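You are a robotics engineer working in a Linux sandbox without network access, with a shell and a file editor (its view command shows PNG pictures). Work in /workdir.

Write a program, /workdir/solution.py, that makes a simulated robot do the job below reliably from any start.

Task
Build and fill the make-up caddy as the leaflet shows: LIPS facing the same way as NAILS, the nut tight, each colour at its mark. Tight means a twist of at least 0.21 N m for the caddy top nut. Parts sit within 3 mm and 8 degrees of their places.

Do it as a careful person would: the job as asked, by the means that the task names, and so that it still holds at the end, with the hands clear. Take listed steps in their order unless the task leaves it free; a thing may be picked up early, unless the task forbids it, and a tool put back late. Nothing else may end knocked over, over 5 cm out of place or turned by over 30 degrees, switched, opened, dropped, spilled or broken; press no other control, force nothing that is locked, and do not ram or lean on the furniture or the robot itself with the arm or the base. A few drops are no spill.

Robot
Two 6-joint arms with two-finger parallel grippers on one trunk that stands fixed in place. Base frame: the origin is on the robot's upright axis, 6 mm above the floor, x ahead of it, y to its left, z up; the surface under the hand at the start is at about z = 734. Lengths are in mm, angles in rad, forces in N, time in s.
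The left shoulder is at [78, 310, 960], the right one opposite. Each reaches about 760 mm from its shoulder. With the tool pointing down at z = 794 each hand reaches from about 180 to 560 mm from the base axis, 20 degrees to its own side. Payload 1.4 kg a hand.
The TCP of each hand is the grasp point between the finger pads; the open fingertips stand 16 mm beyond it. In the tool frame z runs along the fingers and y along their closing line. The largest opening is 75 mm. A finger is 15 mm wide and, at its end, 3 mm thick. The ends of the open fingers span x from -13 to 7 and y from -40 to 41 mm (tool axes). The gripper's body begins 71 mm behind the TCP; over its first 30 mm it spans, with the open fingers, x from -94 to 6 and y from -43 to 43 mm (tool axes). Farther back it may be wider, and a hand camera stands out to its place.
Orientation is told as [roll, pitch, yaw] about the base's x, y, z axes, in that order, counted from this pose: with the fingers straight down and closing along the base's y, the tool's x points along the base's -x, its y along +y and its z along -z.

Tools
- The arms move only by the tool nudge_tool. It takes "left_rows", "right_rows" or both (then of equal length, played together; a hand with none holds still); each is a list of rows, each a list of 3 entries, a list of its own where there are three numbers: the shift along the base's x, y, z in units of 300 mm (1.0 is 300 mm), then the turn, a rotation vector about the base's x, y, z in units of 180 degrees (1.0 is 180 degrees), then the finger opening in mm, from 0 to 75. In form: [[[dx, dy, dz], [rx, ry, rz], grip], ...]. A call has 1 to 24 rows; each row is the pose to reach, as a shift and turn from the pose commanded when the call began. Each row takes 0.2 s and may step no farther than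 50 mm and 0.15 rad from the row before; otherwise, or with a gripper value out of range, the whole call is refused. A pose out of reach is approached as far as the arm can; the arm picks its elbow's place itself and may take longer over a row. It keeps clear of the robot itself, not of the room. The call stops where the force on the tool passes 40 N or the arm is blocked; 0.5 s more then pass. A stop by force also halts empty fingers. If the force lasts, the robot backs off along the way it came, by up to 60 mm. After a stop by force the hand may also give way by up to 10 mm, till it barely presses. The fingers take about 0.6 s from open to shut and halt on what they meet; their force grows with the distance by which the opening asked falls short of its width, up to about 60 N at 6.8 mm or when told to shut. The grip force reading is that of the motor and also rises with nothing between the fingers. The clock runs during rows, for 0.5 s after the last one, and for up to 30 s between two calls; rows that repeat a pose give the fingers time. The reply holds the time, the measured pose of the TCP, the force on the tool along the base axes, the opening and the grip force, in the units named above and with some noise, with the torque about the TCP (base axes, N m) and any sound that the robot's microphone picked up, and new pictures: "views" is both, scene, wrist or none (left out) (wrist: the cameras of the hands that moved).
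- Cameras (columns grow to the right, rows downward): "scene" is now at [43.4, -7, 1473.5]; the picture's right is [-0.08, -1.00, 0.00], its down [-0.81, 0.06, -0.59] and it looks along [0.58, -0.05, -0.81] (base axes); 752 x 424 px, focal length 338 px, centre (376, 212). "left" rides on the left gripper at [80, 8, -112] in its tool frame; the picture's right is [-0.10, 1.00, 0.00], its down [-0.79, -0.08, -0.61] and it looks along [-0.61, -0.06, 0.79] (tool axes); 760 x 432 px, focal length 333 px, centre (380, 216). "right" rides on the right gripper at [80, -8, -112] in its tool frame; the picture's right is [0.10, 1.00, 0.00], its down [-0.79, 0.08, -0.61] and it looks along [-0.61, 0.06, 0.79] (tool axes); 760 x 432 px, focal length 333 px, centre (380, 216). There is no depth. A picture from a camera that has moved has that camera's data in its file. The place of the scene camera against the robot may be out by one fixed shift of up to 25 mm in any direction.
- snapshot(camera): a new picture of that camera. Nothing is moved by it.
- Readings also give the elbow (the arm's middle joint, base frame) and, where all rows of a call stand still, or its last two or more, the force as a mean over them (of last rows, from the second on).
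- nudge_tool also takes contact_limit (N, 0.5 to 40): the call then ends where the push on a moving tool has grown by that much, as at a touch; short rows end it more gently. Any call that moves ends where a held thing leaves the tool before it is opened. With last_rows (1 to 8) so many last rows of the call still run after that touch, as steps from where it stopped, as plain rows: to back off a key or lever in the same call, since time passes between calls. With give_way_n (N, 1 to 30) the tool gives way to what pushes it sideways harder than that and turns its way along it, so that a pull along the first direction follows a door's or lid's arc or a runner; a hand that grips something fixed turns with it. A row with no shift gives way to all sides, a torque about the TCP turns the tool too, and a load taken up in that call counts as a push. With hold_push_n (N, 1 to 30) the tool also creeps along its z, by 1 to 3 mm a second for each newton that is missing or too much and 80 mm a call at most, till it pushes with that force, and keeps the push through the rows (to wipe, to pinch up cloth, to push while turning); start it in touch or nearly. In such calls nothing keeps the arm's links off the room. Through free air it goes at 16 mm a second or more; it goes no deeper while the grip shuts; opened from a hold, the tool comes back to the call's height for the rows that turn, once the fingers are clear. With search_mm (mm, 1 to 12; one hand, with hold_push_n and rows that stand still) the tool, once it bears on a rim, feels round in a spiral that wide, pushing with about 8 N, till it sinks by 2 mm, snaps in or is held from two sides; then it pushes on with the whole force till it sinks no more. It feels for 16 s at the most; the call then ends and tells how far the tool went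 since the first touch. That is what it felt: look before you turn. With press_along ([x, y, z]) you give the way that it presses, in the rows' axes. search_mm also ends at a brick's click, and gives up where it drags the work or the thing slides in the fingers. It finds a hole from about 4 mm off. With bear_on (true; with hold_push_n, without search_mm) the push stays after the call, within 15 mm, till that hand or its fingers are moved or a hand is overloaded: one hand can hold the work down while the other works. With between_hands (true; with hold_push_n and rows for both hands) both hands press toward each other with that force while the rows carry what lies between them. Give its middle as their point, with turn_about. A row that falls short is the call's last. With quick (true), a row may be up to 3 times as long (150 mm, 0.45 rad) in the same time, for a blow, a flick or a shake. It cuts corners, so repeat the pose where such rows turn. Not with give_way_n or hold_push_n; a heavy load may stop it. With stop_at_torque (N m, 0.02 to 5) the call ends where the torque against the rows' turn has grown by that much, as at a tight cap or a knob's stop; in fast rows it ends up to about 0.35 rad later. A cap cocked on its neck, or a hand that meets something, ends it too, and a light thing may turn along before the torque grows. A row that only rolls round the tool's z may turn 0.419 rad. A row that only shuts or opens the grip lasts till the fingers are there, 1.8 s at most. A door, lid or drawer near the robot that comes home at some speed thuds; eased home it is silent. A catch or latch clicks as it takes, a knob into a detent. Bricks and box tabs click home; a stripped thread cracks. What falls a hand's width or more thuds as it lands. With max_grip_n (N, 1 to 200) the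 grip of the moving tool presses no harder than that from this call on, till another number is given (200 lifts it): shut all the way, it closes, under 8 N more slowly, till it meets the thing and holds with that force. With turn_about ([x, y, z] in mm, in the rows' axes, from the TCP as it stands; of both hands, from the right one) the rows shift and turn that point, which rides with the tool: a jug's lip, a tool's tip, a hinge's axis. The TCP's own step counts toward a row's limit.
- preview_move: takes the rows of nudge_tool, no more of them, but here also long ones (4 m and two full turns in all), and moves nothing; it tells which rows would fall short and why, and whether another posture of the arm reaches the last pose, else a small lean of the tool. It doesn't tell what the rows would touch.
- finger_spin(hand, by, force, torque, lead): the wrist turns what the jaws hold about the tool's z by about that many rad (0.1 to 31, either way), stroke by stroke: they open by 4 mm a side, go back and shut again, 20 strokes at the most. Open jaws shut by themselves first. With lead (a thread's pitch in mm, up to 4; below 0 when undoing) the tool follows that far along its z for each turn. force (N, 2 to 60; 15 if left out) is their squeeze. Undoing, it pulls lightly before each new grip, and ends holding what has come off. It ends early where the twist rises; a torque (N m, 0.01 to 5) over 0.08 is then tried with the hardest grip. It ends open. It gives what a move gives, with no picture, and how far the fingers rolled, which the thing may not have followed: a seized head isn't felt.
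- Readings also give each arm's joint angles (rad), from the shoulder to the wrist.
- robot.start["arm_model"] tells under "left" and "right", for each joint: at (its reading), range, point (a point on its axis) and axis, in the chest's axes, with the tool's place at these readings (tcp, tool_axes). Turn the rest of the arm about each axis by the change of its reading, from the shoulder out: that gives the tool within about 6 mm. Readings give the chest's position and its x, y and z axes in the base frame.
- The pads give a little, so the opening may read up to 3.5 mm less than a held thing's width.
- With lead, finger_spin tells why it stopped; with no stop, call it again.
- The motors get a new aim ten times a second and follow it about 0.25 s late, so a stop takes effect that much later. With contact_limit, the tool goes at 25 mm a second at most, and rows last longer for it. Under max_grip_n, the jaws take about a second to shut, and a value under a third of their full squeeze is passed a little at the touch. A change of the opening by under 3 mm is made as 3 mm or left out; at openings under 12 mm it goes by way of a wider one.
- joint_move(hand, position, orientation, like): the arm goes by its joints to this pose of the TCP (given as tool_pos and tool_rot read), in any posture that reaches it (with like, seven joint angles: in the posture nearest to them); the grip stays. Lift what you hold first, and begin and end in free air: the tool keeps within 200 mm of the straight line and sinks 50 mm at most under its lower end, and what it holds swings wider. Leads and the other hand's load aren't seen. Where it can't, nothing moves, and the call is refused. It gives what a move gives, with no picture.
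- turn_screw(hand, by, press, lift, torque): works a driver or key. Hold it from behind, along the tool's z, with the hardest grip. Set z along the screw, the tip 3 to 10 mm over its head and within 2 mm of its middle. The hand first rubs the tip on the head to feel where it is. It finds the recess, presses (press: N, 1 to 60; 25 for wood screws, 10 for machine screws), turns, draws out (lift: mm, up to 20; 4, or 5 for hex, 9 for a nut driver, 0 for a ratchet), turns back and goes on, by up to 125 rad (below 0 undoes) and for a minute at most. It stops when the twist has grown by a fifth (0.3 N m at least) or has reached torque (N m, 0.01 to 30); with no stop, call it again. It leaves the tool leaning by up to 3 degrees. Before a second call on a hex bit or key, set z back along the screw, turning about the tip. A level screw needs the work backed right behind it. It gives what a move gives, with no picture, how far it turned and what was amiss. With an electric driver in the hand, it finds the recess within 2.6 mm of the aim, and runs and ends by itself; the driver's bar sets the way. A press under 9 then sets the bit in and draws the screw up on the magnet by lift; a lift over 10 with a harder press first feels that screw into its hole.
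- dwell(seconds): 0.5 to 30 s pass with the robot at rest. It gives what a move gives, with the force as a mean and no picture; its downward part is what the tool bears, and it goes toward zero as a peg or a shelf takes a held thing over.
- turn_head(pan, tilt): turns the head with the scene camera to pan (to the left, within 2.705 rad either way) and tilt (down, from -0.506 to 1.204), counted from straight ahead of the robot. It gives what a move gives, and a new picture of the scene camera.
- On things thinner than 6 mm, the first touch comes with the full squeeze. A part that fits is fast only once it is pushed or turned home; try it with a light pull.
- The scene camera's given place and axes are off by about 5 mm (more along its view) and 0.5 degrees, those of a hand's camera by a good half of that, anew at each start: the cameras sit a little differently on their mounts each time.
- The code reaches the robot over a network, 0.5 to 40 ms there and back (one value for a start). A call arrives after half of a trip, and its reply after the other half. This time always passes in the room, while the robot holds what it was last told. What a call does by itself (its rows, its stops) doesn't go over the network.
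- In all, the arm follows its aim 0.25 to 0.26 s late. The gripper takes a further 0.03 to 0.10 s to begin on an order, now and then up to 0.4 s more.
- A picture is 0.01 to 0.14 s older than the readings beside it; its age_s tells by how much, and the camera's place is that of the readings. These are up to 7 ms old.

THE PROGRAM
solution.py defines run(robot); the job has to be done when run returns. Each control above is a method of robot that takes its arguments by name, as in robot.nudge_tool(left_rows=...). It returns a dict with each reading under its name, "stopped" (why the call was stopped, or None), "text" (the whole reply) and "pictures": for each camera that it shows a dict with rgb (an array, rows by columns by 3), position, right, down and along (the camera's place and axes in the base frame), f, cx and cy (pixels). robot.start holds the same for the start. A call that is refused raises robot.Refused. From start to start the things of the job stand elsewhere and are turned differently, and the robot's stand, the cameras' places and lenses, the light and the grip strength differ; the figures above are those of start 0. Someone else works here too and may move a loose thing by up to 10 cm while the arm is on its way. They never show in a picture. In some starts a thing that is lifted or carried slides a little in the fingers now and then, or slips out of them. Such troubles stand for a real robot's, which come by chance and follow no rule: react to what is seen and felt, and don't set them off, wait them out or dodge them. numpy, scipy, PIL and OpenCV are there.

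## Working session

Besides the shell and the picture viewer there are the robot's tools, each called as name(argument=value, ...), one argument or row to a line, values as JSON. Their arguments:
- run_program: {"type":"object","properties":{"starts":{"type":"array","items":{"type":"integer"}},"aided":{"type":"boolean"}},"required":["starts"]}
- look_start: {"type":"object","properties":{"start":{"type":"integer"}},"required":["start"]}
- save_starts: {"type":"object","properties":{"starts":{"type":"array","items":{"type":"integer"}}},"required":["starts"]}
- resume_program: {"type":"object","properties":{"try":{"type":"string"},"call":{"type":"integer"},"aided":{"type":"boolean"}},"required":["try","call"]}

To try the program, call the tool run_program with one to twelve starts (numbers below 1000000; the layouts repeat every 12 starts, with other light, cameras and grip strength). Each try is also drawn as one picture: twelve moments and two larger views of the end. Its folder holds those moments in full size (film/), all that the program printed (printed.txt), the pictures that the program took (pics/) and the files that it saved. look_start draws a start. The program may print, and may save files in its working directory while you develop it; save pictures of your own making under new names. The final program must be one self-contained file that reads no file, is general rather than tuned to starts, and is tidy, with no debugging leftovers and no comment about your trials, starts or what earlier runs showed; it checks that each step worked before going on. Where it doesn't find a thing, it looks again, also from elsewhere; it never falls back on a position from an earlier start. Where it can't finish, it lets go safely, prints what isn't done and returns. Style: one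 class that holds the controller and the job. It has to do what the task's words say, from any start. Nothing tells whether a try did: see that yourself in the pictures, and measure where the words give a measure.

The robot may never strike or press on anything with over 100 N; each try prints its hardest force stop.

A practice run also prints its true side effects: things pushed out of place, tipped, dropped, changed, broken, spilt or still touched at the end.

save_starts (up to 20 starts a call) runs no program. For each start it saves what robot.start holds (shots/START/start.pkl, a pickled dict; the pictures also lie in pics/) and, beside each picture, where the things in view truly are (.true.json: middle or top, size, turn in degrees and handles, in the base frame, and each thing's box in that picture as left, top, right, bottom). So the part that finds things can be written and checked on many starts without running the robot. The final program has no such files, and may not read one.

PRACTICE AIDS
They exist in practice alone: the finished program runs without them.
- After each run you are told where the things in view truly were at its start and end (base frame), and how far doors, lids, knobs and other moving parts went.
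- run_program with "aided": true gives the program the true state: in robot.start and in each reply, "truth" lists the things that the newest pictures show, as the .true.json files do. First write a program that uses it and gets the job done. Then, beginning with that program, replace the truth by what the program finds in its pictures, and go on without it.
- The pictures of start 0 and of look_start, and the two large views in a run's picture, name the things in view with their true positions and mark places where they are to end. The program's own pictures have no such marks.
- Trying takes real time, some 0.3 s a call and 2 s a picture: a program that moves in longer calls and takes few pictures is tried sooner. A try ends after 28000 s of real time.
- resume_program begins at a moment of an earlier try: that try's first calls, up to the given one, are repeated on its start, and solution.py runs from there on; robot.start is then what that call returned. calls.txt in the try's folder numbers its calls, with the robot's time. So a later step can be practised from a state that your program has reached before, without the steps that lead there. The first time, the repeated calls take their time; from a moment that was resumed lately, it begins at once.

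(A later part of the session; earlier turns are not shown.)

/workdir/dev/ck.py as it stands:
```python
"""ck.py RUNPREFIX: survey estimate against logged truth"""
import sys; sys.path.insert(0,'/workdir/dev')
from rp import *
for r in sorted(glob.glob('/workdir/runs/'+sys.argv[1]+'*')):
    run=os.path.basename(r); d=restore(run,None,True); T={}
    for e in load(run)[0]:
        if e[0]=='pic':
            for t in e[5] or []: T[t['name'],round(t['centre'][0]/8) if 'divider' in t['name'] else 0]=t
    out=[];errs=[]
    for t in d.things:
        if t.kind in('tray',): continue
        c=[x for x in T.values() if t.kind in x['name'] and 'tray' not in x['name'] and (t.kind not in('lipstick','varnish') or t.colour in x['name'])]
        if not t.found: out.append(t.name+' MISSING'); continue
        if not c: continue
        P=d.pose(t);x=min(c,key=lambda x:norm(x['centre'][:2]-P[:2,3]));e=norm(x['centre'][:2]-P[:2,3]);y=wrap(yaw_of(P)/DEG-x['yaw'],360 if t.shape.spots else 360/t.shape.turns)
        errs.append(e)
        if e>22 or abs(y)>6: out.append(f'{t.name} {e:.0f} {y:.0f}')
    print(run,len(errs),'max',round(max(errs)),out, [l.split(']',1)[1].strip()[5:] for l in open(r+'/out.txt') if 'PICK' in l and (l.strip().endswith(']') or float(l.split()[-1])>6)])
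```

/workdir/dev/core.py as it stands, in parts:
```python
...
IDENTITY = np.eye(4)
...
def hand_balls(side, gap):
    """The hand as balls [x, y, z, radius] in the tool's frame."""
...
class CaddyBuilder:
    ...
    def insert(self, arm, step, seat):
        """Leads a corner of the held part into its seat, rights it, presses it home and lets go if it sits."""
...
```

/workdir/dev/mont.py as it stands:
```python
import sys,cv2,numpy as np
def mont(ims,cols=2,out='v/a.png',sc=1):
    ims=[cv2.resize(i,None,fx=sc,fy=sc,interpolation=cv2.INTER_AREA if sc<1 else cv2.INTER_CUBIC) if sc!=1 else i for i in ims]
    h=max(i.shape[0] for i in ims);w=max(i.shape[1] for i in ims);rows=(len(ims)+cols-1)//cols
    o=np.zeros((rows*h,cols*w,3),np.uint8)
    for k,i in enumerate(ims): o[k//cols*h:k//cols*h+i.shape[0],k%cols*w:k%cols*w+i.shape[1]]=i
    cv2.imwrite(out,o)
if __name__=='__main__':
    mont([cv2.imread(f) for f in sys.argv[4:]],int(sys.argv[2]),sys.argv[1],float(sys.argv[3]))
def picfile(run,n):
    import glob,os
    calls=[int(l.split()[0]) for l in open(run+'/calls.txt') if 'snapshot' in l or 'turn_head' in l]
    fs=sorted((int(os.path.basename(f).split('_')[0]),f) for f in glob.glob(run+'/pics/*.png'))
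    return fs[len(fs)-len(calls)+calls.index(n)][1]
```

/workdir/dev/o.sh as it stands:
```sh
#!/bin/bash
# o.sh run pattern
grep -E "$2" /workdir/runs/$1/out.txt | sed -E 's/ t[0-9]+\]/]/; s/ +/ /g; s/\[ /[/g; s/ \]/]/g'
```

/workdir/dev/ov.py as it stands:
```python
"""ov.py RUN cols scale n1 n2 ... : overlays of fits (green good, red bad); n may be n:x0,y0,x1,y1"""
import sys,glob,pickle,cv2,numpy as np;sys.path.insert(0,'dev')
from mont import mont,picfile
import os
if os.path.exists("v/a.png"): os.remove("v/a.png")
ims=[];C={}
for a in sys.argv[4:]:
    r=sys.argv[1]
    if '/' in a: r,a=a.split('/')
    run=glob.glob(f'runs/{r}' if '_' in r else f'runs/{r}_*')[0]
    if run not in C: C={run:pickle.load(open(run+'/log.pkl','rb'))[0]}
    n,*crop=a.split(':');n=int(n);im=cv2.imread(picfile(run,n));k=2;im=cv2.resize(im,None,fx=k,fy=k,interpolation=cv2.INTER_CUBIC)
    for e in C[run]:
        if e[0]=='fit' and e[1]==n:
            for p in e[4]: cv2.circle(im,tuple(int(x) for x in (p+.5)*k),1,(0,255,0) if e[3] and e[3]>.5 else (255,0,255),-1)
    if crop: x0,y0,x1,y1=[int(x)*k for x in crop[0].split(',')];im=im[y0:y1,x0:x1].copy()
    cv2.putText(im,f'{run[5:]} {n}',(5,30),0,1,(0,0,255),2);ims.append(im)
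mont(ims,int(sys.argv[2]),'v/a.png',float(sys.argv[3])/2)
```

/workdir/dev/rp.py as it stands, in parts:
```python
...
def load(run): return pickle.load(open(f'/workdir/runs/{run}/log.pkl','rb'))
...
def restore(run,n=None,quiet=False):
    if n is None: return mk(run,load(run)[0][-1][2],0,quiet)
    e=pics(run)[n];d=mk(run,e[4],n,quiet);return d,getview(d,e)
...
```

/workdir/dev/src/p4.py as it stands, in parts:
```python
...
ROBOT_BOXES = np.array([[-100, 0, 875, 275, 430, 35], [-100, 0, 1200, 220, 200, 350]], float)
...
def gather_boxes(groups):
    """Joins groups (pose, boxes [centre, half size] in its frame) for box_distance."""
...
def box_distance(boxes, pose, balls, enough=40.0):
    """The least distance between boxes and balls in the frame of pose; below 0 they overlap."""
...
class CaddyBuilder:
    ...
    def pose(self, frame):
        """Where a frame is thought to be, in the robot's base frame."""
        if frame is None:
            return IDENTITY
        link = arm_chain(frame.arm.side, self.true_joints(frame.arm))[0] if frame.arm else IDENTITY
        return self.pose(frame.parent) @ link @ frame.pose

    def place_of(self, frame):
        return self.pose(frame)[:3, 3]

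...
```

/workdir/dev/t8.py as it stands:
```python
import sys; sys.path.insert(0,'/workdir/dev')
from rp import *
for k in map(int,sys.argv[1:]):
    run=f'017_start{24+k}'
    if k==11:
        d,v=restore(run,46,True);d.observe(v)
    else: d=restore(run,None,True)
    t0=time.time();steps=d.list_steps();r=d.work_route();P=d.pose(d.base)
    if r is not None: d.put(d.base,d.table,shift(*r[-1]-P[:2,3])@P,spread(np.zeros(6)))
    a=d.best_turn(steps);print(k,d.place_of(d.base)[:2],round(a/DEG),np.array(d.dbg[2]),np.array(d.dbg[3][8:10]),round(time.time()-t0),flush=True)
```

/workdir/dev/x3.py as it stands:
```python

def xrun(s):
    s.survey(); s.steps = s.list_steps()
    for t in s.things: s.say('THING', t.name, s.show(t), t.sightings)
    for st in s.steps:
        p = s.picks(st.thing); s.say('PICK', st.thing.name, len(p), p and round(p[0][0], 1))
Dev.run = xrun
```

```bash
cd /workdir; cp -r dev/src dev/src_018; for s in 27 30 35; do echo == $s; dev/o.sh 018_start$s 'STROKE|RESISTS|!!|cpu|SITS nut|LOST|UPSET|SITS.*False|TOOK False|INSERTED.*False|TURN' | cut -c1-130; done; ls runs/018_start27; tail -3 runs/018_start27/printed.txt
```

```text
== 27
[111] TURN -45 [332.2 17.5 735.2] yaw -99.6 tilt 0.1 [0.7 0.7 0.8 1.7 0.1 0.2 0.4 0. 2. 4.4 0. 1.4 0.3 0. 1.4 0.3]
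[130] TURN -15 [329.3 17.3 735.4] yaw -143.3 tilt 0.0 [1. 0.7 0.8 1.6 0.1 0.3 0. 0. 2. 4.4 0. 1.4 0.3 0. 1.4 0.3]
[146] TURN 0 [328.6 18.5 735.2] yaw -156.1 tilt 0.1 [0.8 0.7 0.8 1.6 0.1 0.2 0.3 0. 2. 4.4 0. 1.4 0.3 0. 1.4 0.3]
[384] TOOK False 73.2 [0.2 1.2 0.8 0.7 2.2 0.8]
[401] TOOK False 73.2 [0.2 1.2 0.8 0.7 2.2 0.8]
[417] TOOK False 73.2 [0.1 1.2 0.7 0.7 2.2 0.8]
[480] STROKE False 25 [0.25, 0.31, 0.07] -8 [-0.1 0.7 6.7]
[486] STROKE False 25 [-0.1, 0.15, 0.07] -15 [0. 0.2 6.1]
[492] STROKE False 25 [0.04, 0.09, 0.09] -13 [0.2 0.3 5.]
[498] STROKE False 25 [-0.24, -0.14, 0.1] -12 [1.6 1. 4.5]
[504] STROKE False 25 [-0.08, -0.02, 0.08] -12 [-0.1 0.6 4.]
[510] STROKE False 25 [-0.05, -0.03, 0.08] -19 [0.3 0.3 3.7]
[516] STROKE False 25 [-0.2, -0.03, 0.02] -11 [0.8 0.8 1.8]
[522] STROKE False 25 [-0.16, -0.13, 0.09] -18 [0.1 0.6 2.7]
[529] RESISTS False [-0.52, -0.21, 0.01] [-2.3 6. 24.1 -7.8 -20.2 -24.3] 27.0
[529] STROKE False 25 [-0.52, -0.21, 0.01] -24 [-0.4 -0. 0.8]
[536] RESISTS False [0.03, 0.16, 0.08] [-1.8 10.6 17.9 -2.8 -19.7 -14.2] 26.0
[536] STROKE False 25 [0.03, 0.16, 0.08] -14 [-0.3 -0.6 0.5]
[543] RESISTS False [-0.38, -0.02, 0.05] [-4.3 8. 22.9 -4.5 -19.9 -32.4] 27.0
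[543] STROKE False 25 [-0.38, -0.02, 0.05] -32 [-1. -0.7 -0.4]
!! 549 nudge_tool {'stopped': 'stopped in row 6 (left hand): the torque grew by the amount asked; the commanded pose is now the me
[550] RESISTS False [0.43, 0.2, 0.21] [1.8 26.8 -8.4 3.3 16.8 -53.5] 26.2
!! 551 nudge_tool {'stopped': 'stopped in row 3 (left hand): the torque grew by the amount asked; the commanded pose is now the me
[552] RESISTS True [0.48, 0.28, 0.38] [1.8 25.5 -7. -0.6 11.9 -58.4] 26.2
[552] STROKE True 25 [0.48, 0.28, 0.38] -58 [0.8 0.5 -1.7]
[556] SITS nut True 0.88 [0. -0.3 -0.5] [0.2 -0.3 -0.3]
[763] cpu 117 01:40:43 02:22:12
== 30
[73] TURN -135 [330.7 28.7 742.8] yaw -107.0 tilt 0.1 [1.2 0.7 0.9 2.5 0.3 0.4 0. 0. 6.2 4.1 0. 1.4 0. 0. 1.4 0.]
[94] TURN -75 [327.8 31.4 742.9] yaw -175.1 tilt 0.1 [1.3 0.7 1.7 2.6 0.3 0.4 0. 0. 6.1 4.3 0. 1.4 0. 0. 1.4 0.]
[115] TURN 0 [322. 24.5 743.1] yaw 109.1 tilt 0.1 [1.3 0.7 1.6 2.5 0.5 0.4 0. 0. 6. 4.4 0. 1.4 0. 0. 1.4 0.]
[136] UPSET divider
[197] UPSET divider
[440] STROKE False 25 [-0.26, -0.06, 0.05] -14 [-0.8 -1.3 6.4]
[446] STROKE False 25 [-0.47, -0.32, 0.04] -17 [-0.9 1.5 5.1]
[452] STROKE False 25 [0.15, 0.06, 0.05] -8 [-0.8 1.3 5.6]
[458] STROKE False 25 [0.01, 0.01, 0.05] -14 [-0.8 0.8 4.4]
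[464] STROKE False 25 [-0.02, -0.02, 0.06] -13 [-0.7 1.6 3.9]
[470] STROKE False 25 [0.33, 0.25, 0.08] -5 [-0.4 0.9 3.4]
[476] STROKE False 25 [-0.24, -0.22, 0.06] -13 [-0.7 0.8 3.6]
[482] STROKE False 25 [-0.29, -0.37, 0.05] -13 [-1.8 2.1 2.3]
[488] STROKE False 25 [0.25, 0.13, 0.03] -9 [-1.2 1.2 1.7]
[495] RESISTS False [-0.3, -0.13, 0.06] [-0.8 10.4 18.2 -6.1 -23.1 -21.] 26.2
[495] STROKE False 25 [-0.3, -0.13, 0.06] -21 [-0.4 -0.6 -1.1]
[502] RESISTS False [-0.29, -0.18, 0.05] [1.1 9.5 17.9 -5.1 -20.8 -23.3] 27.0
[502] STROKE False 25 [-0.29, -0.18, 0.05] -23 [-1.5 1.3 0.3]
!! 508 nudge_tool {'stopped': 'stopped in row 6 (left hand): the torque grew by the amount asked; the commanded pose is now the me
[509] RESISTS False [0.12, -0.08, 0.26] [1.5 25.5 -6.8 -1.1 9.9 -48.5] 26.2
!! 510 nudge_tool {'stopped': 'stopped in row 3 (left hand): the torque grew by the amount asked; the commanded pose is now the me
[511] RESISTS True [0.28, -0.08, 0.47] [3.5 24. -6.3 -5.7 7.6 -59.4] 26.0
[511] STROKE True 25 [0.28, -0.08, 0.47] -59 [0.1 1.2 -0.2]
[515] SITS nut True 0.88 [0.3 -0.2 -0.6] [1.2 0.3 0.7]
[694] cpu 99 01:40:24 02:19:23
== 35
[81] TURN -150 [341.9 30.6 744.4] yaw -161.3 tilt 0.1 [0.6 0.7 1.4 0.2 0. 0. 0. 0. 2.1 4.6 0. 1.4 0. 0. 1.5 0.]
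[102] TURN -90 [338.6 26.6 745.8] yaw 124.6 tilt 0.1 [0.6 0.7 1.3 0.2 0. 0. 0. 0. 2. 4.7 0. 1.4 0. 0. 1.4 0.]
[123] TURN -90 [336.8 19.4 745.4] yaw 127.6 tilt 0.1 [0.6 0.7 1.2 0.2 0. 0. 0. 0. 2.1 4.6 0. 1.4 0. 0. 1.4 0.]
[147] TURN 0 [334.4 18.7 745.3] yaw 39.0 tilt 0.2 [0.6 0.7 1.2 0.2 0. 0. 0. 0. 2.1 4.5 0. 1.4 0. 0. 1.4 0.]
[241] INSERTED divider False
[326] UPSET divider
[542] UPSET nut
[550] STROKE False 25 [0.06, 0.15, 0.07] -10 [-0.2 -0.6 5.6]
[556] STROKE False 25 [0.27, 0.19, 0.03] -3 [-0.9 0.3 5.5]
[562] STROKE False 25 [-0.15, -0.06, 0.09] -14 [-1. 0.1 4.3]
[568] STROKE False 25 [-0.1, 0.15, 0.02] -9 [-0.4 0.9 3.6]
[574] STROKE False 25 [0.05, 0.04, 0.06] -12 [-0.5 1.4 3.8]
[580] STROKE False 25 [-0.11, 0.0, 0.05] -10 [0.6 1. 3.1]
[586] STROKE False 25 [0.16, 0.09, 0.05] -8 [-0.8 0.5 2.3]
[593] RESISTS False [-0.33, -0.26, 0.05] [0.2 9.3 23.3 -10.5 -18.1 -16.2] 26.7
[593] STROKE False 25 [-0.33, -0.26, 0.05] -16 [0.1 0.6 1.3]
[600] RESISTS False [-0.26, -0.17, 0.01] [0.5 15.9 13.9 -0.5 -16. -14.4] 26.7
[600] STROKE False 25 [-0.26, -0.17, 0.01] -14 [0.3 1.7 0.1]
[606] STROKE False 25 [0.25, 0.14, 0.08] -5 [-1.4 0.5 1.5]
[613] RESISTS False [-0.33, -0.33, 0.05] [0.2 7.7 24.9 -11.6 -17.2 -18.6] 26.2
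[613] STROKE False 25 [-0.33, -0.33, 0.05] -19 [0.3 0.5 -0.9]
!! 619 nudge_tool {'stopped': 'stopped in row 13 (left hand): the torque grew by the amount asked; the commanded pose is now the m
[620] RESISTS False [-0.03, 0.04, 0.29] [3.3 16.5 9.4 -17. -1.8 -46.4] 27.1
!! 621 nudge_tool {'stopped': 'stopped in row 5 (left hand): the torque grew by the amount asked; the commanded pose is now the me
[622] RESISTS False [-0.11, -0.45, 0.29] [4.4 10.6 20.3 -15.8 -8.8 -51.] 26.0
!! 623 nudge_tool {'stopped': 'stopped in row 2 (left hand): the torque grew by the amount asked; the commanded pose is now the me
[624] RESISTS False [0.09, -0.06, 0.26] [5.2 12.6 18.5 -15.5 -7.5 -53.1] 26.0
!! 625 nudge_tool {'stopped': 'stopped in row 3 (left hand): the torque grew by the amount asked; the commanded pose is now the me
[626] RESISTS True [-0.14, -0.47, 0.29] [3.2 7.6 24.7 -18.4 -12.4 -58.] 26.0
[626] STROKE True 25 [-0.14, -0.47, 0.29] -58 [4.3 1.3 -1.]
[861] cpu 218 01:40:23 02:23:46
calls.txt
film
film.png
log.pkl
out.txt
pics
printed.txt
solution.py
The caddy is built and filled.
```

```bash
cd /workdir; dev/o.sh 018_start35 '^\[(61[5-9]|62[7-9]|63[0-9]|64[0-4]) .*(base|tier|nut)' | cut -c1-100; python3 dev/ov.py 018_start35 3 0.75 617 630 $(dev/o.sh 018_start35 'hunt base' | sed -E 's/\[([0-9]+).*/\1/' | uniq | sed -n 3,6p)
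```

```text
[617] . l tier q0.32 e0.37 p0.84 sh0.71 s3.5 d4.0 r0.8 BAD
[617] . l base q0.91 e0.91 p0.60 sh0.18 s0.8 d0.3 r0.1 
[617] . l nut q0.84 e0.85 p0.94 sh1.00 s1.4 d0.6 r0.9 
[617] . l tier q0.27 e0.28 p0.79 sh0.72 s2.1 d0.3 r0.1 BAD
[630] . l tier q0.85 e0.86 p0.83 sh0.83 s2.0 d0.2 r2.5 
[630] . l base q0.20 e0.20 p0.60 sh0.15 s1.2 d0.3 r0.1 BAD
[630] . l nut q0.76 e0.78 p0.99 sh1.00 s1.8 d2.0 r1.5 
[630] . l base q0.20 e0.20 p0.60 sh0.16 s1.0 d0.2 r0.1 BAD
[630] hunt base False 0.26 
[633] hunt base False 0.66 
[633] hunt base False 0.66 
[635] hunt base False 0.32 
[637] hunt base False 0.33 
[639] hunt base False 0.7 
[639] hunt base False 0.7 
[641] hunt base False 0.36 
[643] hunt base False 0.3 
```

View /workdir/v/a.png

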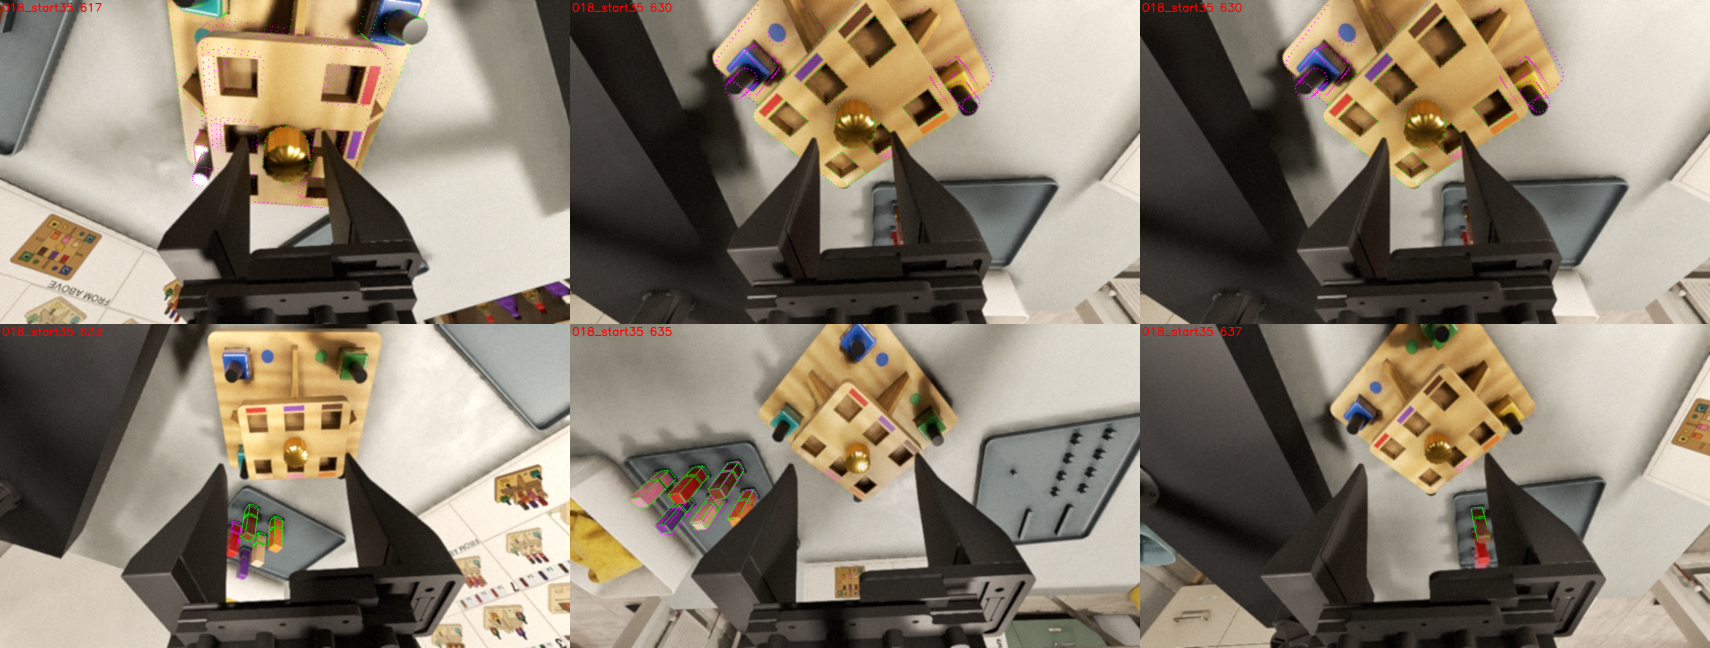

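```bash
cd /workdir; dev/o.sh 018_start25 'TURN|TAKE|TOOK|HOVER|WATCH|WORK|UPSET|INSERTED|SETDOWN|!!|LOST' | head -48 | cut -c1-120; echo; dev/o.sh 018_start35 '^\[(1[4-9].|2[0-7].) .*(TAKE|TOOK|HOVER|WATCH|UPSET|INSERTED|SETDOWN|!!|LOST)' | cut -c1-120 | sed -n '1,14p;38,46p'
```

```text
[46] TAKE base right [477.4 -253.8 742.] yaw -79.5 tilt 0.1 tilt 20 [-0. -3.8 73.6]
[56] TOOK True 11.7 [0.1 0.6 1.8 0.4 1.5 -0.]
[70] TURN -75 [347.6 -209.4 742.2] yaw -79.3 tilt 0.1 [5. 25. 7.3 2.9 0. 0. 0. 0. 25. 4.6 0. 1.4 0.3 0. 1.4 0.3]
[70] TAKE base right [347.6 -209.4 742.2] yaw -79.3 tilt 0.1 tilt 20 [3.8 -0. 73.6]
[78] TOOK True 11.7 [0.2 0.3 2.1 0.6 1.2 -1.5]
[90] TURN 0 [346.9 -211.2 742.8] yaw -153.9 tilt 0.2 [5.1 25. 7.3 2.8 0. 0. 0. 0. 25. 4.6 0. 1.4 0.3 0. 1.4 0.3]
[90] TAKE divider right [438.5 89.4 748.7] yaw -100.9 tilt 0.1 tilt 20 [-8.2 -0. 68.6]
[101] TOOK True 5.2 [0.8 1.2 0.5 1.1 1.3 -0.5]
[102] HOVER divider [0 0]
[105] WATCH [-7.3 -2.9 51.1] [-0.1 2.1 0.8] inhand [-3. 0.2 1.1 0. -1.6 -0.1] 5.2
[109] WATCH [-1.7 -0.5 19.3] [-0.1 0.5 0.2] inhand [-3.4 0.2 1.1 -0. -1.9 -0.1] 5.2
[111] WATCH [0.1 0.1 17.7] [-0.1 0.1 -0.1] inhand [-3.6 0.2 1.1 -0.1 -2.1 -0.1] 5.2
[113] WORK True [-1.9 -0.5 5.7] [0. 0.3 -0.1] F [-0.7, -0.1, 6.6]
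[114] WORK True [-6.7 1.3 2.4] [-0.1 1. -0.2] F [0.8, 0.7, 3.8]
[115] UPSET divider
[115] WATCH [-6.6 0.1 2.8] [-0.1 1.1 0.] inhand [-3.6 0.2 1.1 -0.1 -2.1 -0.1] 5.2
[117] HOVER divider [0 0]
[120] WATCH [11.1 -0.7 43.8] [-0.3 -9.1 -0.3] inhand [-4.9 0.3 0.6 0. 6.4 0.] 5.2
[122] WATCH [-1.1 0.7 19.4] [0. 0.8 0.3] inhand [-5. 0.2 0.2 -0.1 5.5 0.] 5.2
[124] WORK True [-3.1 -1. 5.3] [-0. 0.6 0.3] F [-3.0, 0.1, 6.6]
[125] WORK True [-7.4 -0.2 2.3] [-0.1 1.1 0.3] F [0.9, 2.0, 2.2]
[126] WATCH [-7.2 -0.1 2.4] [-0.2 1.1 0.3] inhand [-5. 0.2 0.2 -0.1 5.5 0.] 5.2
[128] HOVER divider [-1 1]
[131] WATCH [0.5 0.1 47.3] [-0.5 -6. -0.1] inhand [-5.4 0.1 2.3 -0.3 7. 0.2] 5.2
[133] UPSET divider
[133] WATCH [19.4 0.8 28.1] [0.7 -17.8 0.1] inhand [-4.8 0.3 0.8 0.4 19.7 -0.4] 5.2
[135] WATCH [2.2 -2.4 20.2] [-0.7 -3. 0.1] inhand [-5.7 0.3 1.2 0. 17.4 -0.1] 5.2
[138] WATCH [2.8 -1.4 20.5] [-0.3 -3.9 -0.3] inhand [-6.2 0.3 1.4 0.1 16.3 -0.] 5.2
[140] WORK True [-10.1 9.7 9.4] [2. 2. -0.6] F [-0.9, -0.4, 6.0]
[141] WATCH [-10.9 10.4 9.8] [2. 2.3 -0.8] inhand [-6.2 0.4 1.6 0.1 16.2 0.] 5.2
[143] HOVER divider [0 0]
[146] WATCH [4.5 3.3 41.4] [0.5 -1.1 -0.4] inhand [-6.3 0.4 1.8 0.1 16.6 0.] 5.2
[148] WATCH [1. -0.7 19.6] [-0.1 -0.4 0.] inhand [-6.4 0.4 1.7 0.1 16.6 0.1] 5.2
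[150] WORK True [-2.5 0.8 4.3] [-0.2 0.5 -0.2] F [-1.5, -0.4, 4.8]
!! 151 nudge_tool {'right hand out of reach, approached as far as the arm can': "row 6 (row 6: the arm would meet the ro
[151] WORK False [-3.2 0.4 3.] [0.1 0.6 0.1] F [0.0, 0.0, 6.4]
[152] UPSET divider
[152] WATCH [-3.8 -0.2 3.8] [-0.1 0.7 0.1] inhand [-6.4 0.4 1.7 0.1 16.6 0.1] 5.2
[154] HOVER divider [0 0]
[157] WATCH [30.5 -2.1 34.7] [-0.4 -12.5 -0.4] inhand [-8.5 0.4 0.6 0.1 24.4 -0.] 5.2
!! 158 nudge_tool {'right hand out of reach, approached as far as the arm can': "row 10 (row 10: the arm would meet the 
!! 159 nudge_tool {'right hand out of reach, approached as far as the arm can': "row 1 (row 1: the arm would meet the ro
!! 160 nudge_tool {'right hand out of reach, approached as far as the arm can': "row 1 (row 1: the arm would meet the ro
[161] WATCH [28.9 -0.8 12.1] [-0.2 -9.3 -0.8] inhand [-8.6 0.4 0.8 0.1 24.3 -0.1] 5.2
!! 162 nudge_tool {'right hand out of reach, approached as far as the arm can': "row 1 (row 1: the arm would meet the ro
!! 163 nudge_tool {'right hand out of reach, approached as far as the arm can': "row 1 (row 1: the arm would meet the ro
[164] WATCH [28.6 -0.8 12.] [-0.2 -9.3 -0.8] inhand [-8.7 0.4 0.9 0.1 24.2 -0.1] 5.2
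!! 165 nudge_tool {'right hand out of reach, approached as far as the arm can': "row 1 (row 1: the arm would meet the ro

[147] TAKE divider left [400.6 363.3 751.5] yaw -85.1 tilt 0.2 tilt 10 [-15.9 0. 69.3]
[156] TOOK True 5.0 [-0.2 0.5 1.9 0.8 1.4 -1.6]
[157] HOVER divider [1 1]
[160] WATCH [1.1 -0.7 51.] [-0.5 5.6 -0.2] inhand [-0.9 -0. -0.5 -0.3 -0. 0.3] 5.0
[163] WATCH [-5. 0. 20.2] [0.2 5. -0.1] inhand [-0.9 -0. -0.5 -0.3 -0. 0.3] 5.0
[167] WATCH [0.9 0.5 2.9] [0.1 -0.6 -0.3] inhand [-0.9 0. -0.5 -0.3 -0. 0.3] 5.0
[169] WATCH [0.8 0.5 2.9] [0. -0.5 -0.3] inhand [-0.9 0. -0.5 -0.3 -0. 0.3] 5.0
[171] HOVER divider [1 -1]
[174] WATCH [0.1 1.4 42.9] [0.6 4.5 -0.2] inhand [-0.9 0. -0.5 -0.3 -0. 0.3] 5.0
[177] WATCH [-3.7 0.5 22.] [-0. 5. 0.] inhand [-0.9 -0. -0.5 -0.3 -0. 0.3] 5.0
[181] WATCH [0.6 0.1 2.9] [0. -0.3 -0.] inhand [-0.9 0. -0.5 -0.3 -0. 0.3] 5.0
[183] WATCH [0.5 0.1 2.8] [0. -0.3 -0.2] inhand [-0.9 0. -0.5 -0.3 -0. 0.3] 5.0
[185] HOVER divider [-1 1]
[188] WATCH [0.2 4.4 37.8] [1.1 -4.3 -0.1] inhand [-0.8 0. -0.6 -0.3 -0. 0.3] 5.0
[246] WATCH [158.8 -42.4 1.5] [-1. -0.7 -38.7] inhand [-1.1 0.5 -0.5 0.9 -0.3 -0.4] 5.0
[250] TAKE divider left [521.4 118.2 746.6] yaw -0.0 tilt 0.2 tilt 10 [-15.9 0. 69.3]
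[258] TOOK True 5.0 [0.4 1. 1. 1. 1.6 0.5]
[259] HOVER divider [1 1]
[262] WATCH [2.8 4. 43.6] [1.1 5.4 -0.4] inhand [0. 0.1 3.8 0.1 -0.5 0.2] 5.0
[264] WATCH [-2. 0.2 23.2] [0.1 5.1 0.3] inhand [0. 0.1 3.8 0.1 -0.5 0.2] 5.0
[267] WATCH [-4.4 0.7 20.] [0.3 5.1 -0.] inhand [0. 0.1 3.8 0.1 -0.5 0.2] 5.0
[269] WATCH [-5. -1.9 22.7] [-0.3 5.2 -0.1] inhand [0. 0.1 3.8 0.1 -0.5 0.2] 5.0
[273] WATCH [1.8 0.2 1.1] [0.1 -0.5 -0.1] inhand [0. 0.1 3.8 0.1 -0.5 0.2] 5.0
```

```bash
cd /workdir; python3 - <<'EOF'
import sys; sys.path.insert(0,'dev')
from rp import *
L={n:r for n,_,k,r in load('018_start25')[1]}
for n in (110,113,114,119,130,132,150,151,158):
    r=L[n];print(n,r.get('right_joint angles'),r.get('right_tool_pos'),r.get('right_tool_rot'),[v[:220] for k,v in r.items() if 'reach' in k])
for n in (111,133,152,161):
    d,v=restore('018_start25',n,True);a=d.arms[1];P=d.pose(a.tool);B=hand_balls(-1,5)
    print(n,box_distance(gather_boxes([(IDENTITY,ROBOT_BOXES)]),P,B,99),d.place_of(a.camera))
EOF
python3 dev/ov.py 018_start25 3 0.75 111 115 120 131 133 141
```

```text
110 [0.255, 0.01, 0.0, 2.412, 0.382, 1.478, -0.155] [316.9, -224.0, 838.1] [0.038, -0.347, 0.421] []
113 [0.258, 0.045, 0.0, 2.435, 0.319, 1.48, -0.152] [317.9, -223.0, 826.1] [0.037, -0.351, 0.421] []
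114 [0.255, 0.059, 0.0, 2.438, 0.291, 1.475, -0.155] [321.8, -222.5, 823.1] [0.038, -0.363, 0.419] []
119 None None None []
130 None None None []
132 [0.251, -0.052, 0.0, 2.47, 0.319, 1.468, -0.159] [317.1, -223.3, 842.2] [0.033, -0.417, 0.424] []
150 [0.194, -0.162, 0.0, 2.77, -0.126, 1.381, -0.176] [316.0, -225.7, 825.0] [0.051, -0.681, 0.417] []
151 [0.197, -0.155, 0.0, 2.773, -0.14, 1.384, -0.178] [316.7, -225.1, 823.7] [0.046, -0.685, 0.422] ["row 6 (row 6: the arm would meet the robot's body; short by 5.0 mm and 0.017 rad)"]
158 [0.182, -0.258, 0.0, 2.796, -0.019, 1.388, -0.178] [297.2, -233.4, 828.3] [0.053, -0.644, 0.401] ["row 10 (row 10: the arm would meet the robot's body; short by 3.0 mm and 0.052 rad)"]
111 8.36389947394052 [ 209.6 -287.8  920.6]
133 1.2491834841279115 [ 205.  -289.1  916.1]
152 -17.301433723814057 [ 191.4 -297.9  861.6]
161 -36.590122754293304 [ 172.1 -303.7  871.7]
```

View /workdir/v/a.png

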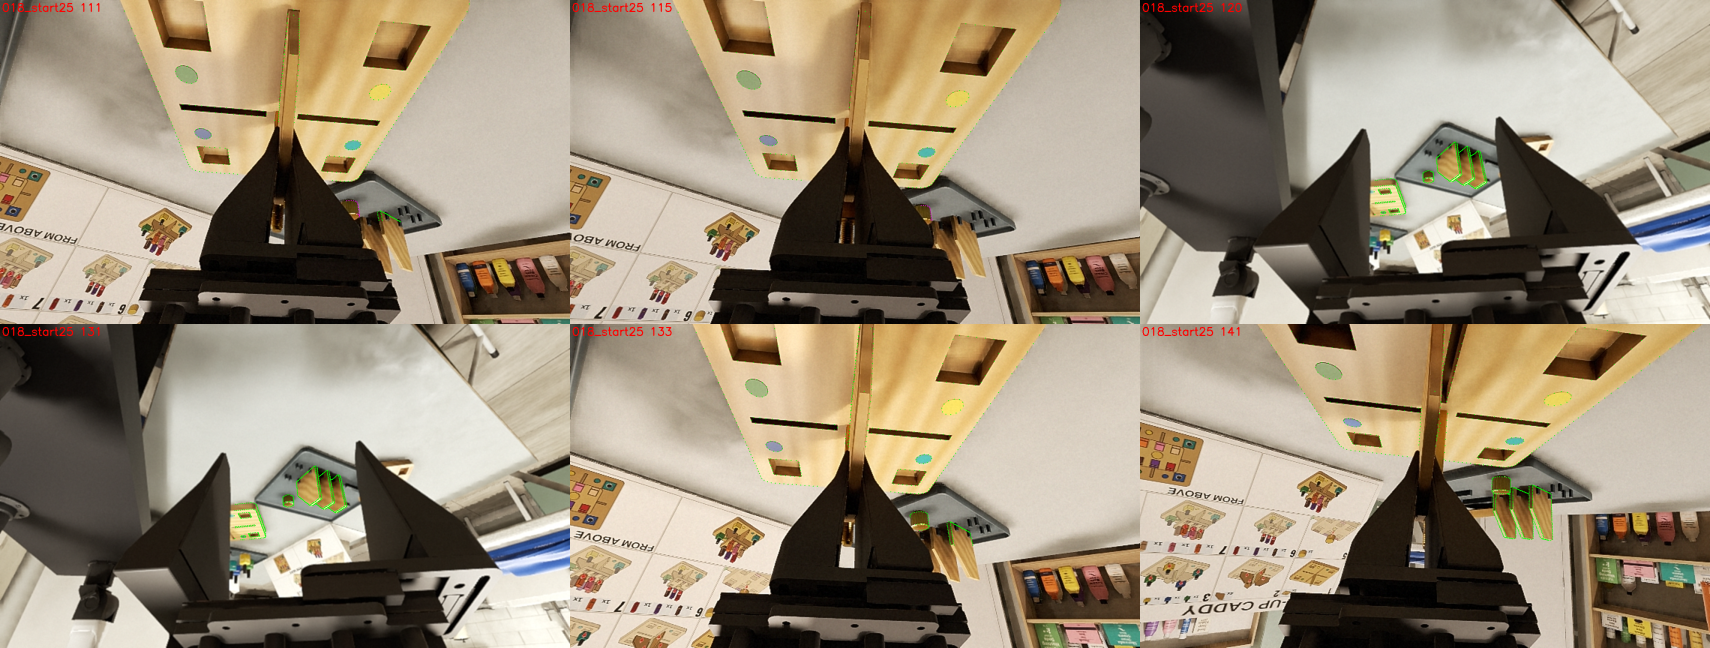

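```bash
cd /workdir; dev/o.sh 018_start32 'tier|TOOK|glide|shake|!!' | grep -A26 -m1 'TAKE tier' | cut -c1-120; python3 - <<'EOF'
import sys; sys.path.insert(0,'dev')
from rp import *
for run in ('018_start32','018_start27'):
    n0=int([l for l in open(f'runs/{run}/out.txt') if 'TAKE tier' in l][0][1:].split()[0])
    print([(n,name[0],r.get('left_finger_gap')) for n,name,k,r in load(run)[1] if n0<n<n0+19])
EOF
```

```text
[382] TAKE tier left [687.9 205.6 755.9] yaw -178.9 tilt 17.0 tilt 60 [6.1 -0. 24.5]
[386] . l tier q0.55 e0.71 p0.65 sh0.90 s6.5 d11.7 r1.4 
[387] glide [-2.5 5. -8.5] [0.1 0.9 0.4]
[388] shake [-1.7 -0.2 -5.6] [-0. 0.6 -0.1] [-0. -6.6 -2.8 -0.1 2.3 0.4]
[389] shake [-0.3 -0.8 -1.4] [-0. 0.1 0.] [-0.6 -6.5 -2. 0.7 0.9 -1.1]
[390] . l tier q0.83 e0.86 p0.86 sh0.97 s2.4 d4.6 r0.3 
[391] glide [2.8 2.8 8.3] [-0.2 -0.6 0.3]
[392] shake [1.4 1.3 -0.4] [-0.1 -0.5 0.] [1. -4.3 -10.5 16.1 1.7 0.9]
[393] . l tier q0.00 e0.87 p0.94 sh0.89 s3.2 d3.1 r0.5 BAD
[393] . l tier q0.00 e0.87 p0.94 sh0.89 s1.0 d3.2 r0.8 BAD
[393] hunt tier False 0.63 
[393] hunt tier False 0.63 
[394] glide [0.2 -4.2 1.9] [0.1 0.3 -0.3]
[394] TOOK False 51.9 [0.2 1.2 0.7 0.5 1.7 0.1]
[397] . l tier q0.97 e0.98 p0.68 sh1.00 s1.9 d3.3 r16.7 
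[397] hunt tier True 0.97 [691.8 208.8 755.8] yaw -178.5 tilt 16.6
[399] . l tier q0.87 e0.96 p0.70 sh1.00 s4.9 d9.2 r0.7 
[399] TAKE tier left [687.5 205.7 754.1] yaw -178.8 tilt 16.9 tilt 60 [6.1 -0. 24.5]
[402] . l tier q0.81 e0.82 p0.61 sh0.87 s1.6 d2.3 r0.4 
[403] glide [1.2 2.4 9.4] [-0.4 -0.5 0.3]
[404] shake [-0.3 0.9 2.4] [0. 0.1 0.3] [0.7 -1.8 -3. 2. -1.4 -2.4]
[405] shake [-2.5 0.7 -7.5] [0. 0.7 -0.1] [0.9 -7.6 -16.9 10.1 2.3 -0.3]
[406] . l tier q0.82 e0.82 p0.88 sh1.00 s1.1 d2.0 r0.2 
[407] glide [3.2 1. 10.8] [-0.2 -0.6 0.]
[408] shake [3.2 -1.3 7.8] [0. -0.5 -0.] [-0.4 -8.7 20.3 -13.6 -0.4 0.]
[409] shake [0.9 1.4 -0.2] [-0.2 -0.4 0.1] [1.6 -3.4 -2.5 8.4 2.3 -1.1]
[410] . l tier q0.00 e0.88 p0.94 sh0.91 s3.5 d4.4 r0.4 BAD
[(383, 'n', 44.7), (384, 'n', 51.9), (385, 'n', 51.9), (386, 's', None), (387, 'n', 51.9), (388, 'n', 51.9), (389, 'n', 51.9), (390, 's', None), (391, 'n', 51.9), (392, 'n', 51.9), (393, 's', None), (394, 'n', 51.9), (395, 'n', 74.8), (396, 'n', 74.8), (397, 's', None), (398, 'n', 74.8), (399, 's', None), (400, 'n', 51.9)]
[(373, 'n', 16.0), (374, 'n', 16.0), (375, 'n', 73.2), (376, 'n', 73.2), (377, 's', None), (378, 'n', 73.2), (379, 'n', 73.2), (380, 's', None), (381, 'n', 73.2), (382, 'n', 73.2), (383, 's', None), (384, 'n', 73.2), (385, 'n', 73.2), (386, 'n', 73.2), (387, 's', None), (388, 'n', 73.2), (389, 's', None), (390, 'n', 73.2)]
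```

```bash
cd /workdir; dev/o.sh 018_start27 '^\[(38[0-3]|4[2-5].)\].*(tier|TOOK|WATCH)|^\[(38[0-3]|4[2-5].) .*(TAKE|TOOK|WATCH|tier.*BAD)' | cut -c1-120;  dev/o.sh 018_start30 'TAKE|TOOK|WATCH|SITS' | grep -A9 'TAKE tier' | cut -c1-120; python3 dev/ov.py 018_start32 3 0.75 390 393 018_start27/383
```

```text
[383] . l tier q0.00 e0.86 p0.94 sh0.75 s0.8 d1.2 r0.0 BAD
[383] . l tier q0.00 e0.86 p0.94 sh0.75 s0.4 d1.3 r0.3 BAD
[422] TAKE tier left [684.5 312. 754.6] yaw -43.4 tilt 0.3 tilt 40 [-0. -33.9 24.6]
[434] TOOK True 57.8 [0.1 1.2 0.8 0.6 2.2 0.8]
[437] . l tier q0.00 e0.88 p0.86 sh0.71 s0.6 d0.4 r0.2 BAD
[437] . l tier q0.00 e0.88 p0.86 sh0.71 s0.6 d0.4 r0.3 BAD
[438] . r tier q0.00 e0.94 p0.91 sh0.56 s0.5 d0.3 r0.4 BAD
[438] . r tier q0.00 e0.94 p0.91 sh0.56 s0.7 d0.3 r0.4 BAD
[438] WATCH [-0. -10.6 49.8] [-2.2 -1.6 1.2] inhand [-0.3 -0. 1.9 0.4 0.3 0.2] 57.8
[442] . l tier q0.00 e0.88 p0.87 sh0.72 s0.4 d0.3 r0.2 BAD
[442] . l tier q0.00 e0.88 p0.87 sh0.72 s0.4 d0.3 r0.2 BAD
[442] WATCH [2.4 -3. 30.6] [-0.6 -0.8 0.1] inhand [-0.3 -0. 1.9 0.4 0.3 0.2] 57.8
[445] . l tier q0.00 e0.88 p0.87 sh0.72 s0.5 d0.4 r0.3 BAD
[445] . l tier q0.00 e0.88 p0.87 sh0.72 s0.5 d0.4 r0.3 BAD
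[445] WATCH [-0.2 -1.1 33.2] [-0.3 -0.2 0.2] inhand [-0.3 -0. 1.9 0.4 0.3 0.2] 57.8
[449] . l tier q0.00 e0.87 p0.87 sh0.67 s0.5 d0.4 r0.5 BAD
[449] . l tier q0.00 e0.87 p0.87 sh0.68 s0.5 d0.4 r0.5 BAD
[449] WATCH [-0.1 -0.3 1.] [0.2 0.2 -0.1] inhand [-0.3 -0. 1.9 0.4 0.3 0.2] 57.8
[453] . l tier q0.00 e0.87 p0.82 sh0.86 s0.7 d1.3 r0.3 BAD
[453] . l tier q0.00 e0.87 p0.82 sh0.86 s1.2 d0.6 r0.3 BAD
[455] TAKE nut left [521.2 174.9 740.3] yaw 10.5 tilt 1.1 tilt 0 [-1.7 -1. 22.]
[387] TAKE tier left [685.5 341.9 760.6] yaw -120.0 tilt 0.2 tilt 55 [45.8 -0. 24.5]
[400] TOOK True 35.8 [0.2 1.4 0.6 0.8 2.4 0.9]
[404] WATCH [7. -2.3 53.3] [1.9 -2.3 1.] inhand [-1. 0. -0.1 0.1 0.1 0.6] 35.8
[408] WATCH [4. -1.2 31.6] [0.9 -0.4 0.9] inhand [-0.9 -0.1 0.8 -0.1 -0.3 0.1] 35.8
[411] WATCH [1. 0.3 34.4] [0.1 0.1 0.5] inhand [-0.7 -0.2 0.8 -0.6 -0.4 -0.3] 35.8
[415] WATCH [-0.3 -0.9 1.4] [-0. 0.7 0.4] inhand [-0.7 -0.3 0.8 -0.9 -0.8 -0.4] 35.5
[419] SITS tier True 0.81 [0.3 -0.1 1.4] [-0.1 0. -0.2]
[419] TAKE nut left [512.1 192.5 747.] yaw -2.2 tilt 0.6 tilt 0 [-1.4 -1.4 22.]
[427] TOOK True 26.8 [0.1 1.1 1. 1.1 1.5 0.8]
[431] WATCH [2.8 0.1 38.4] [0.5 -0.2 2.7] inhand [-0.5 -0. 1.6 0.5 0.3 0.2] 26.8
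```

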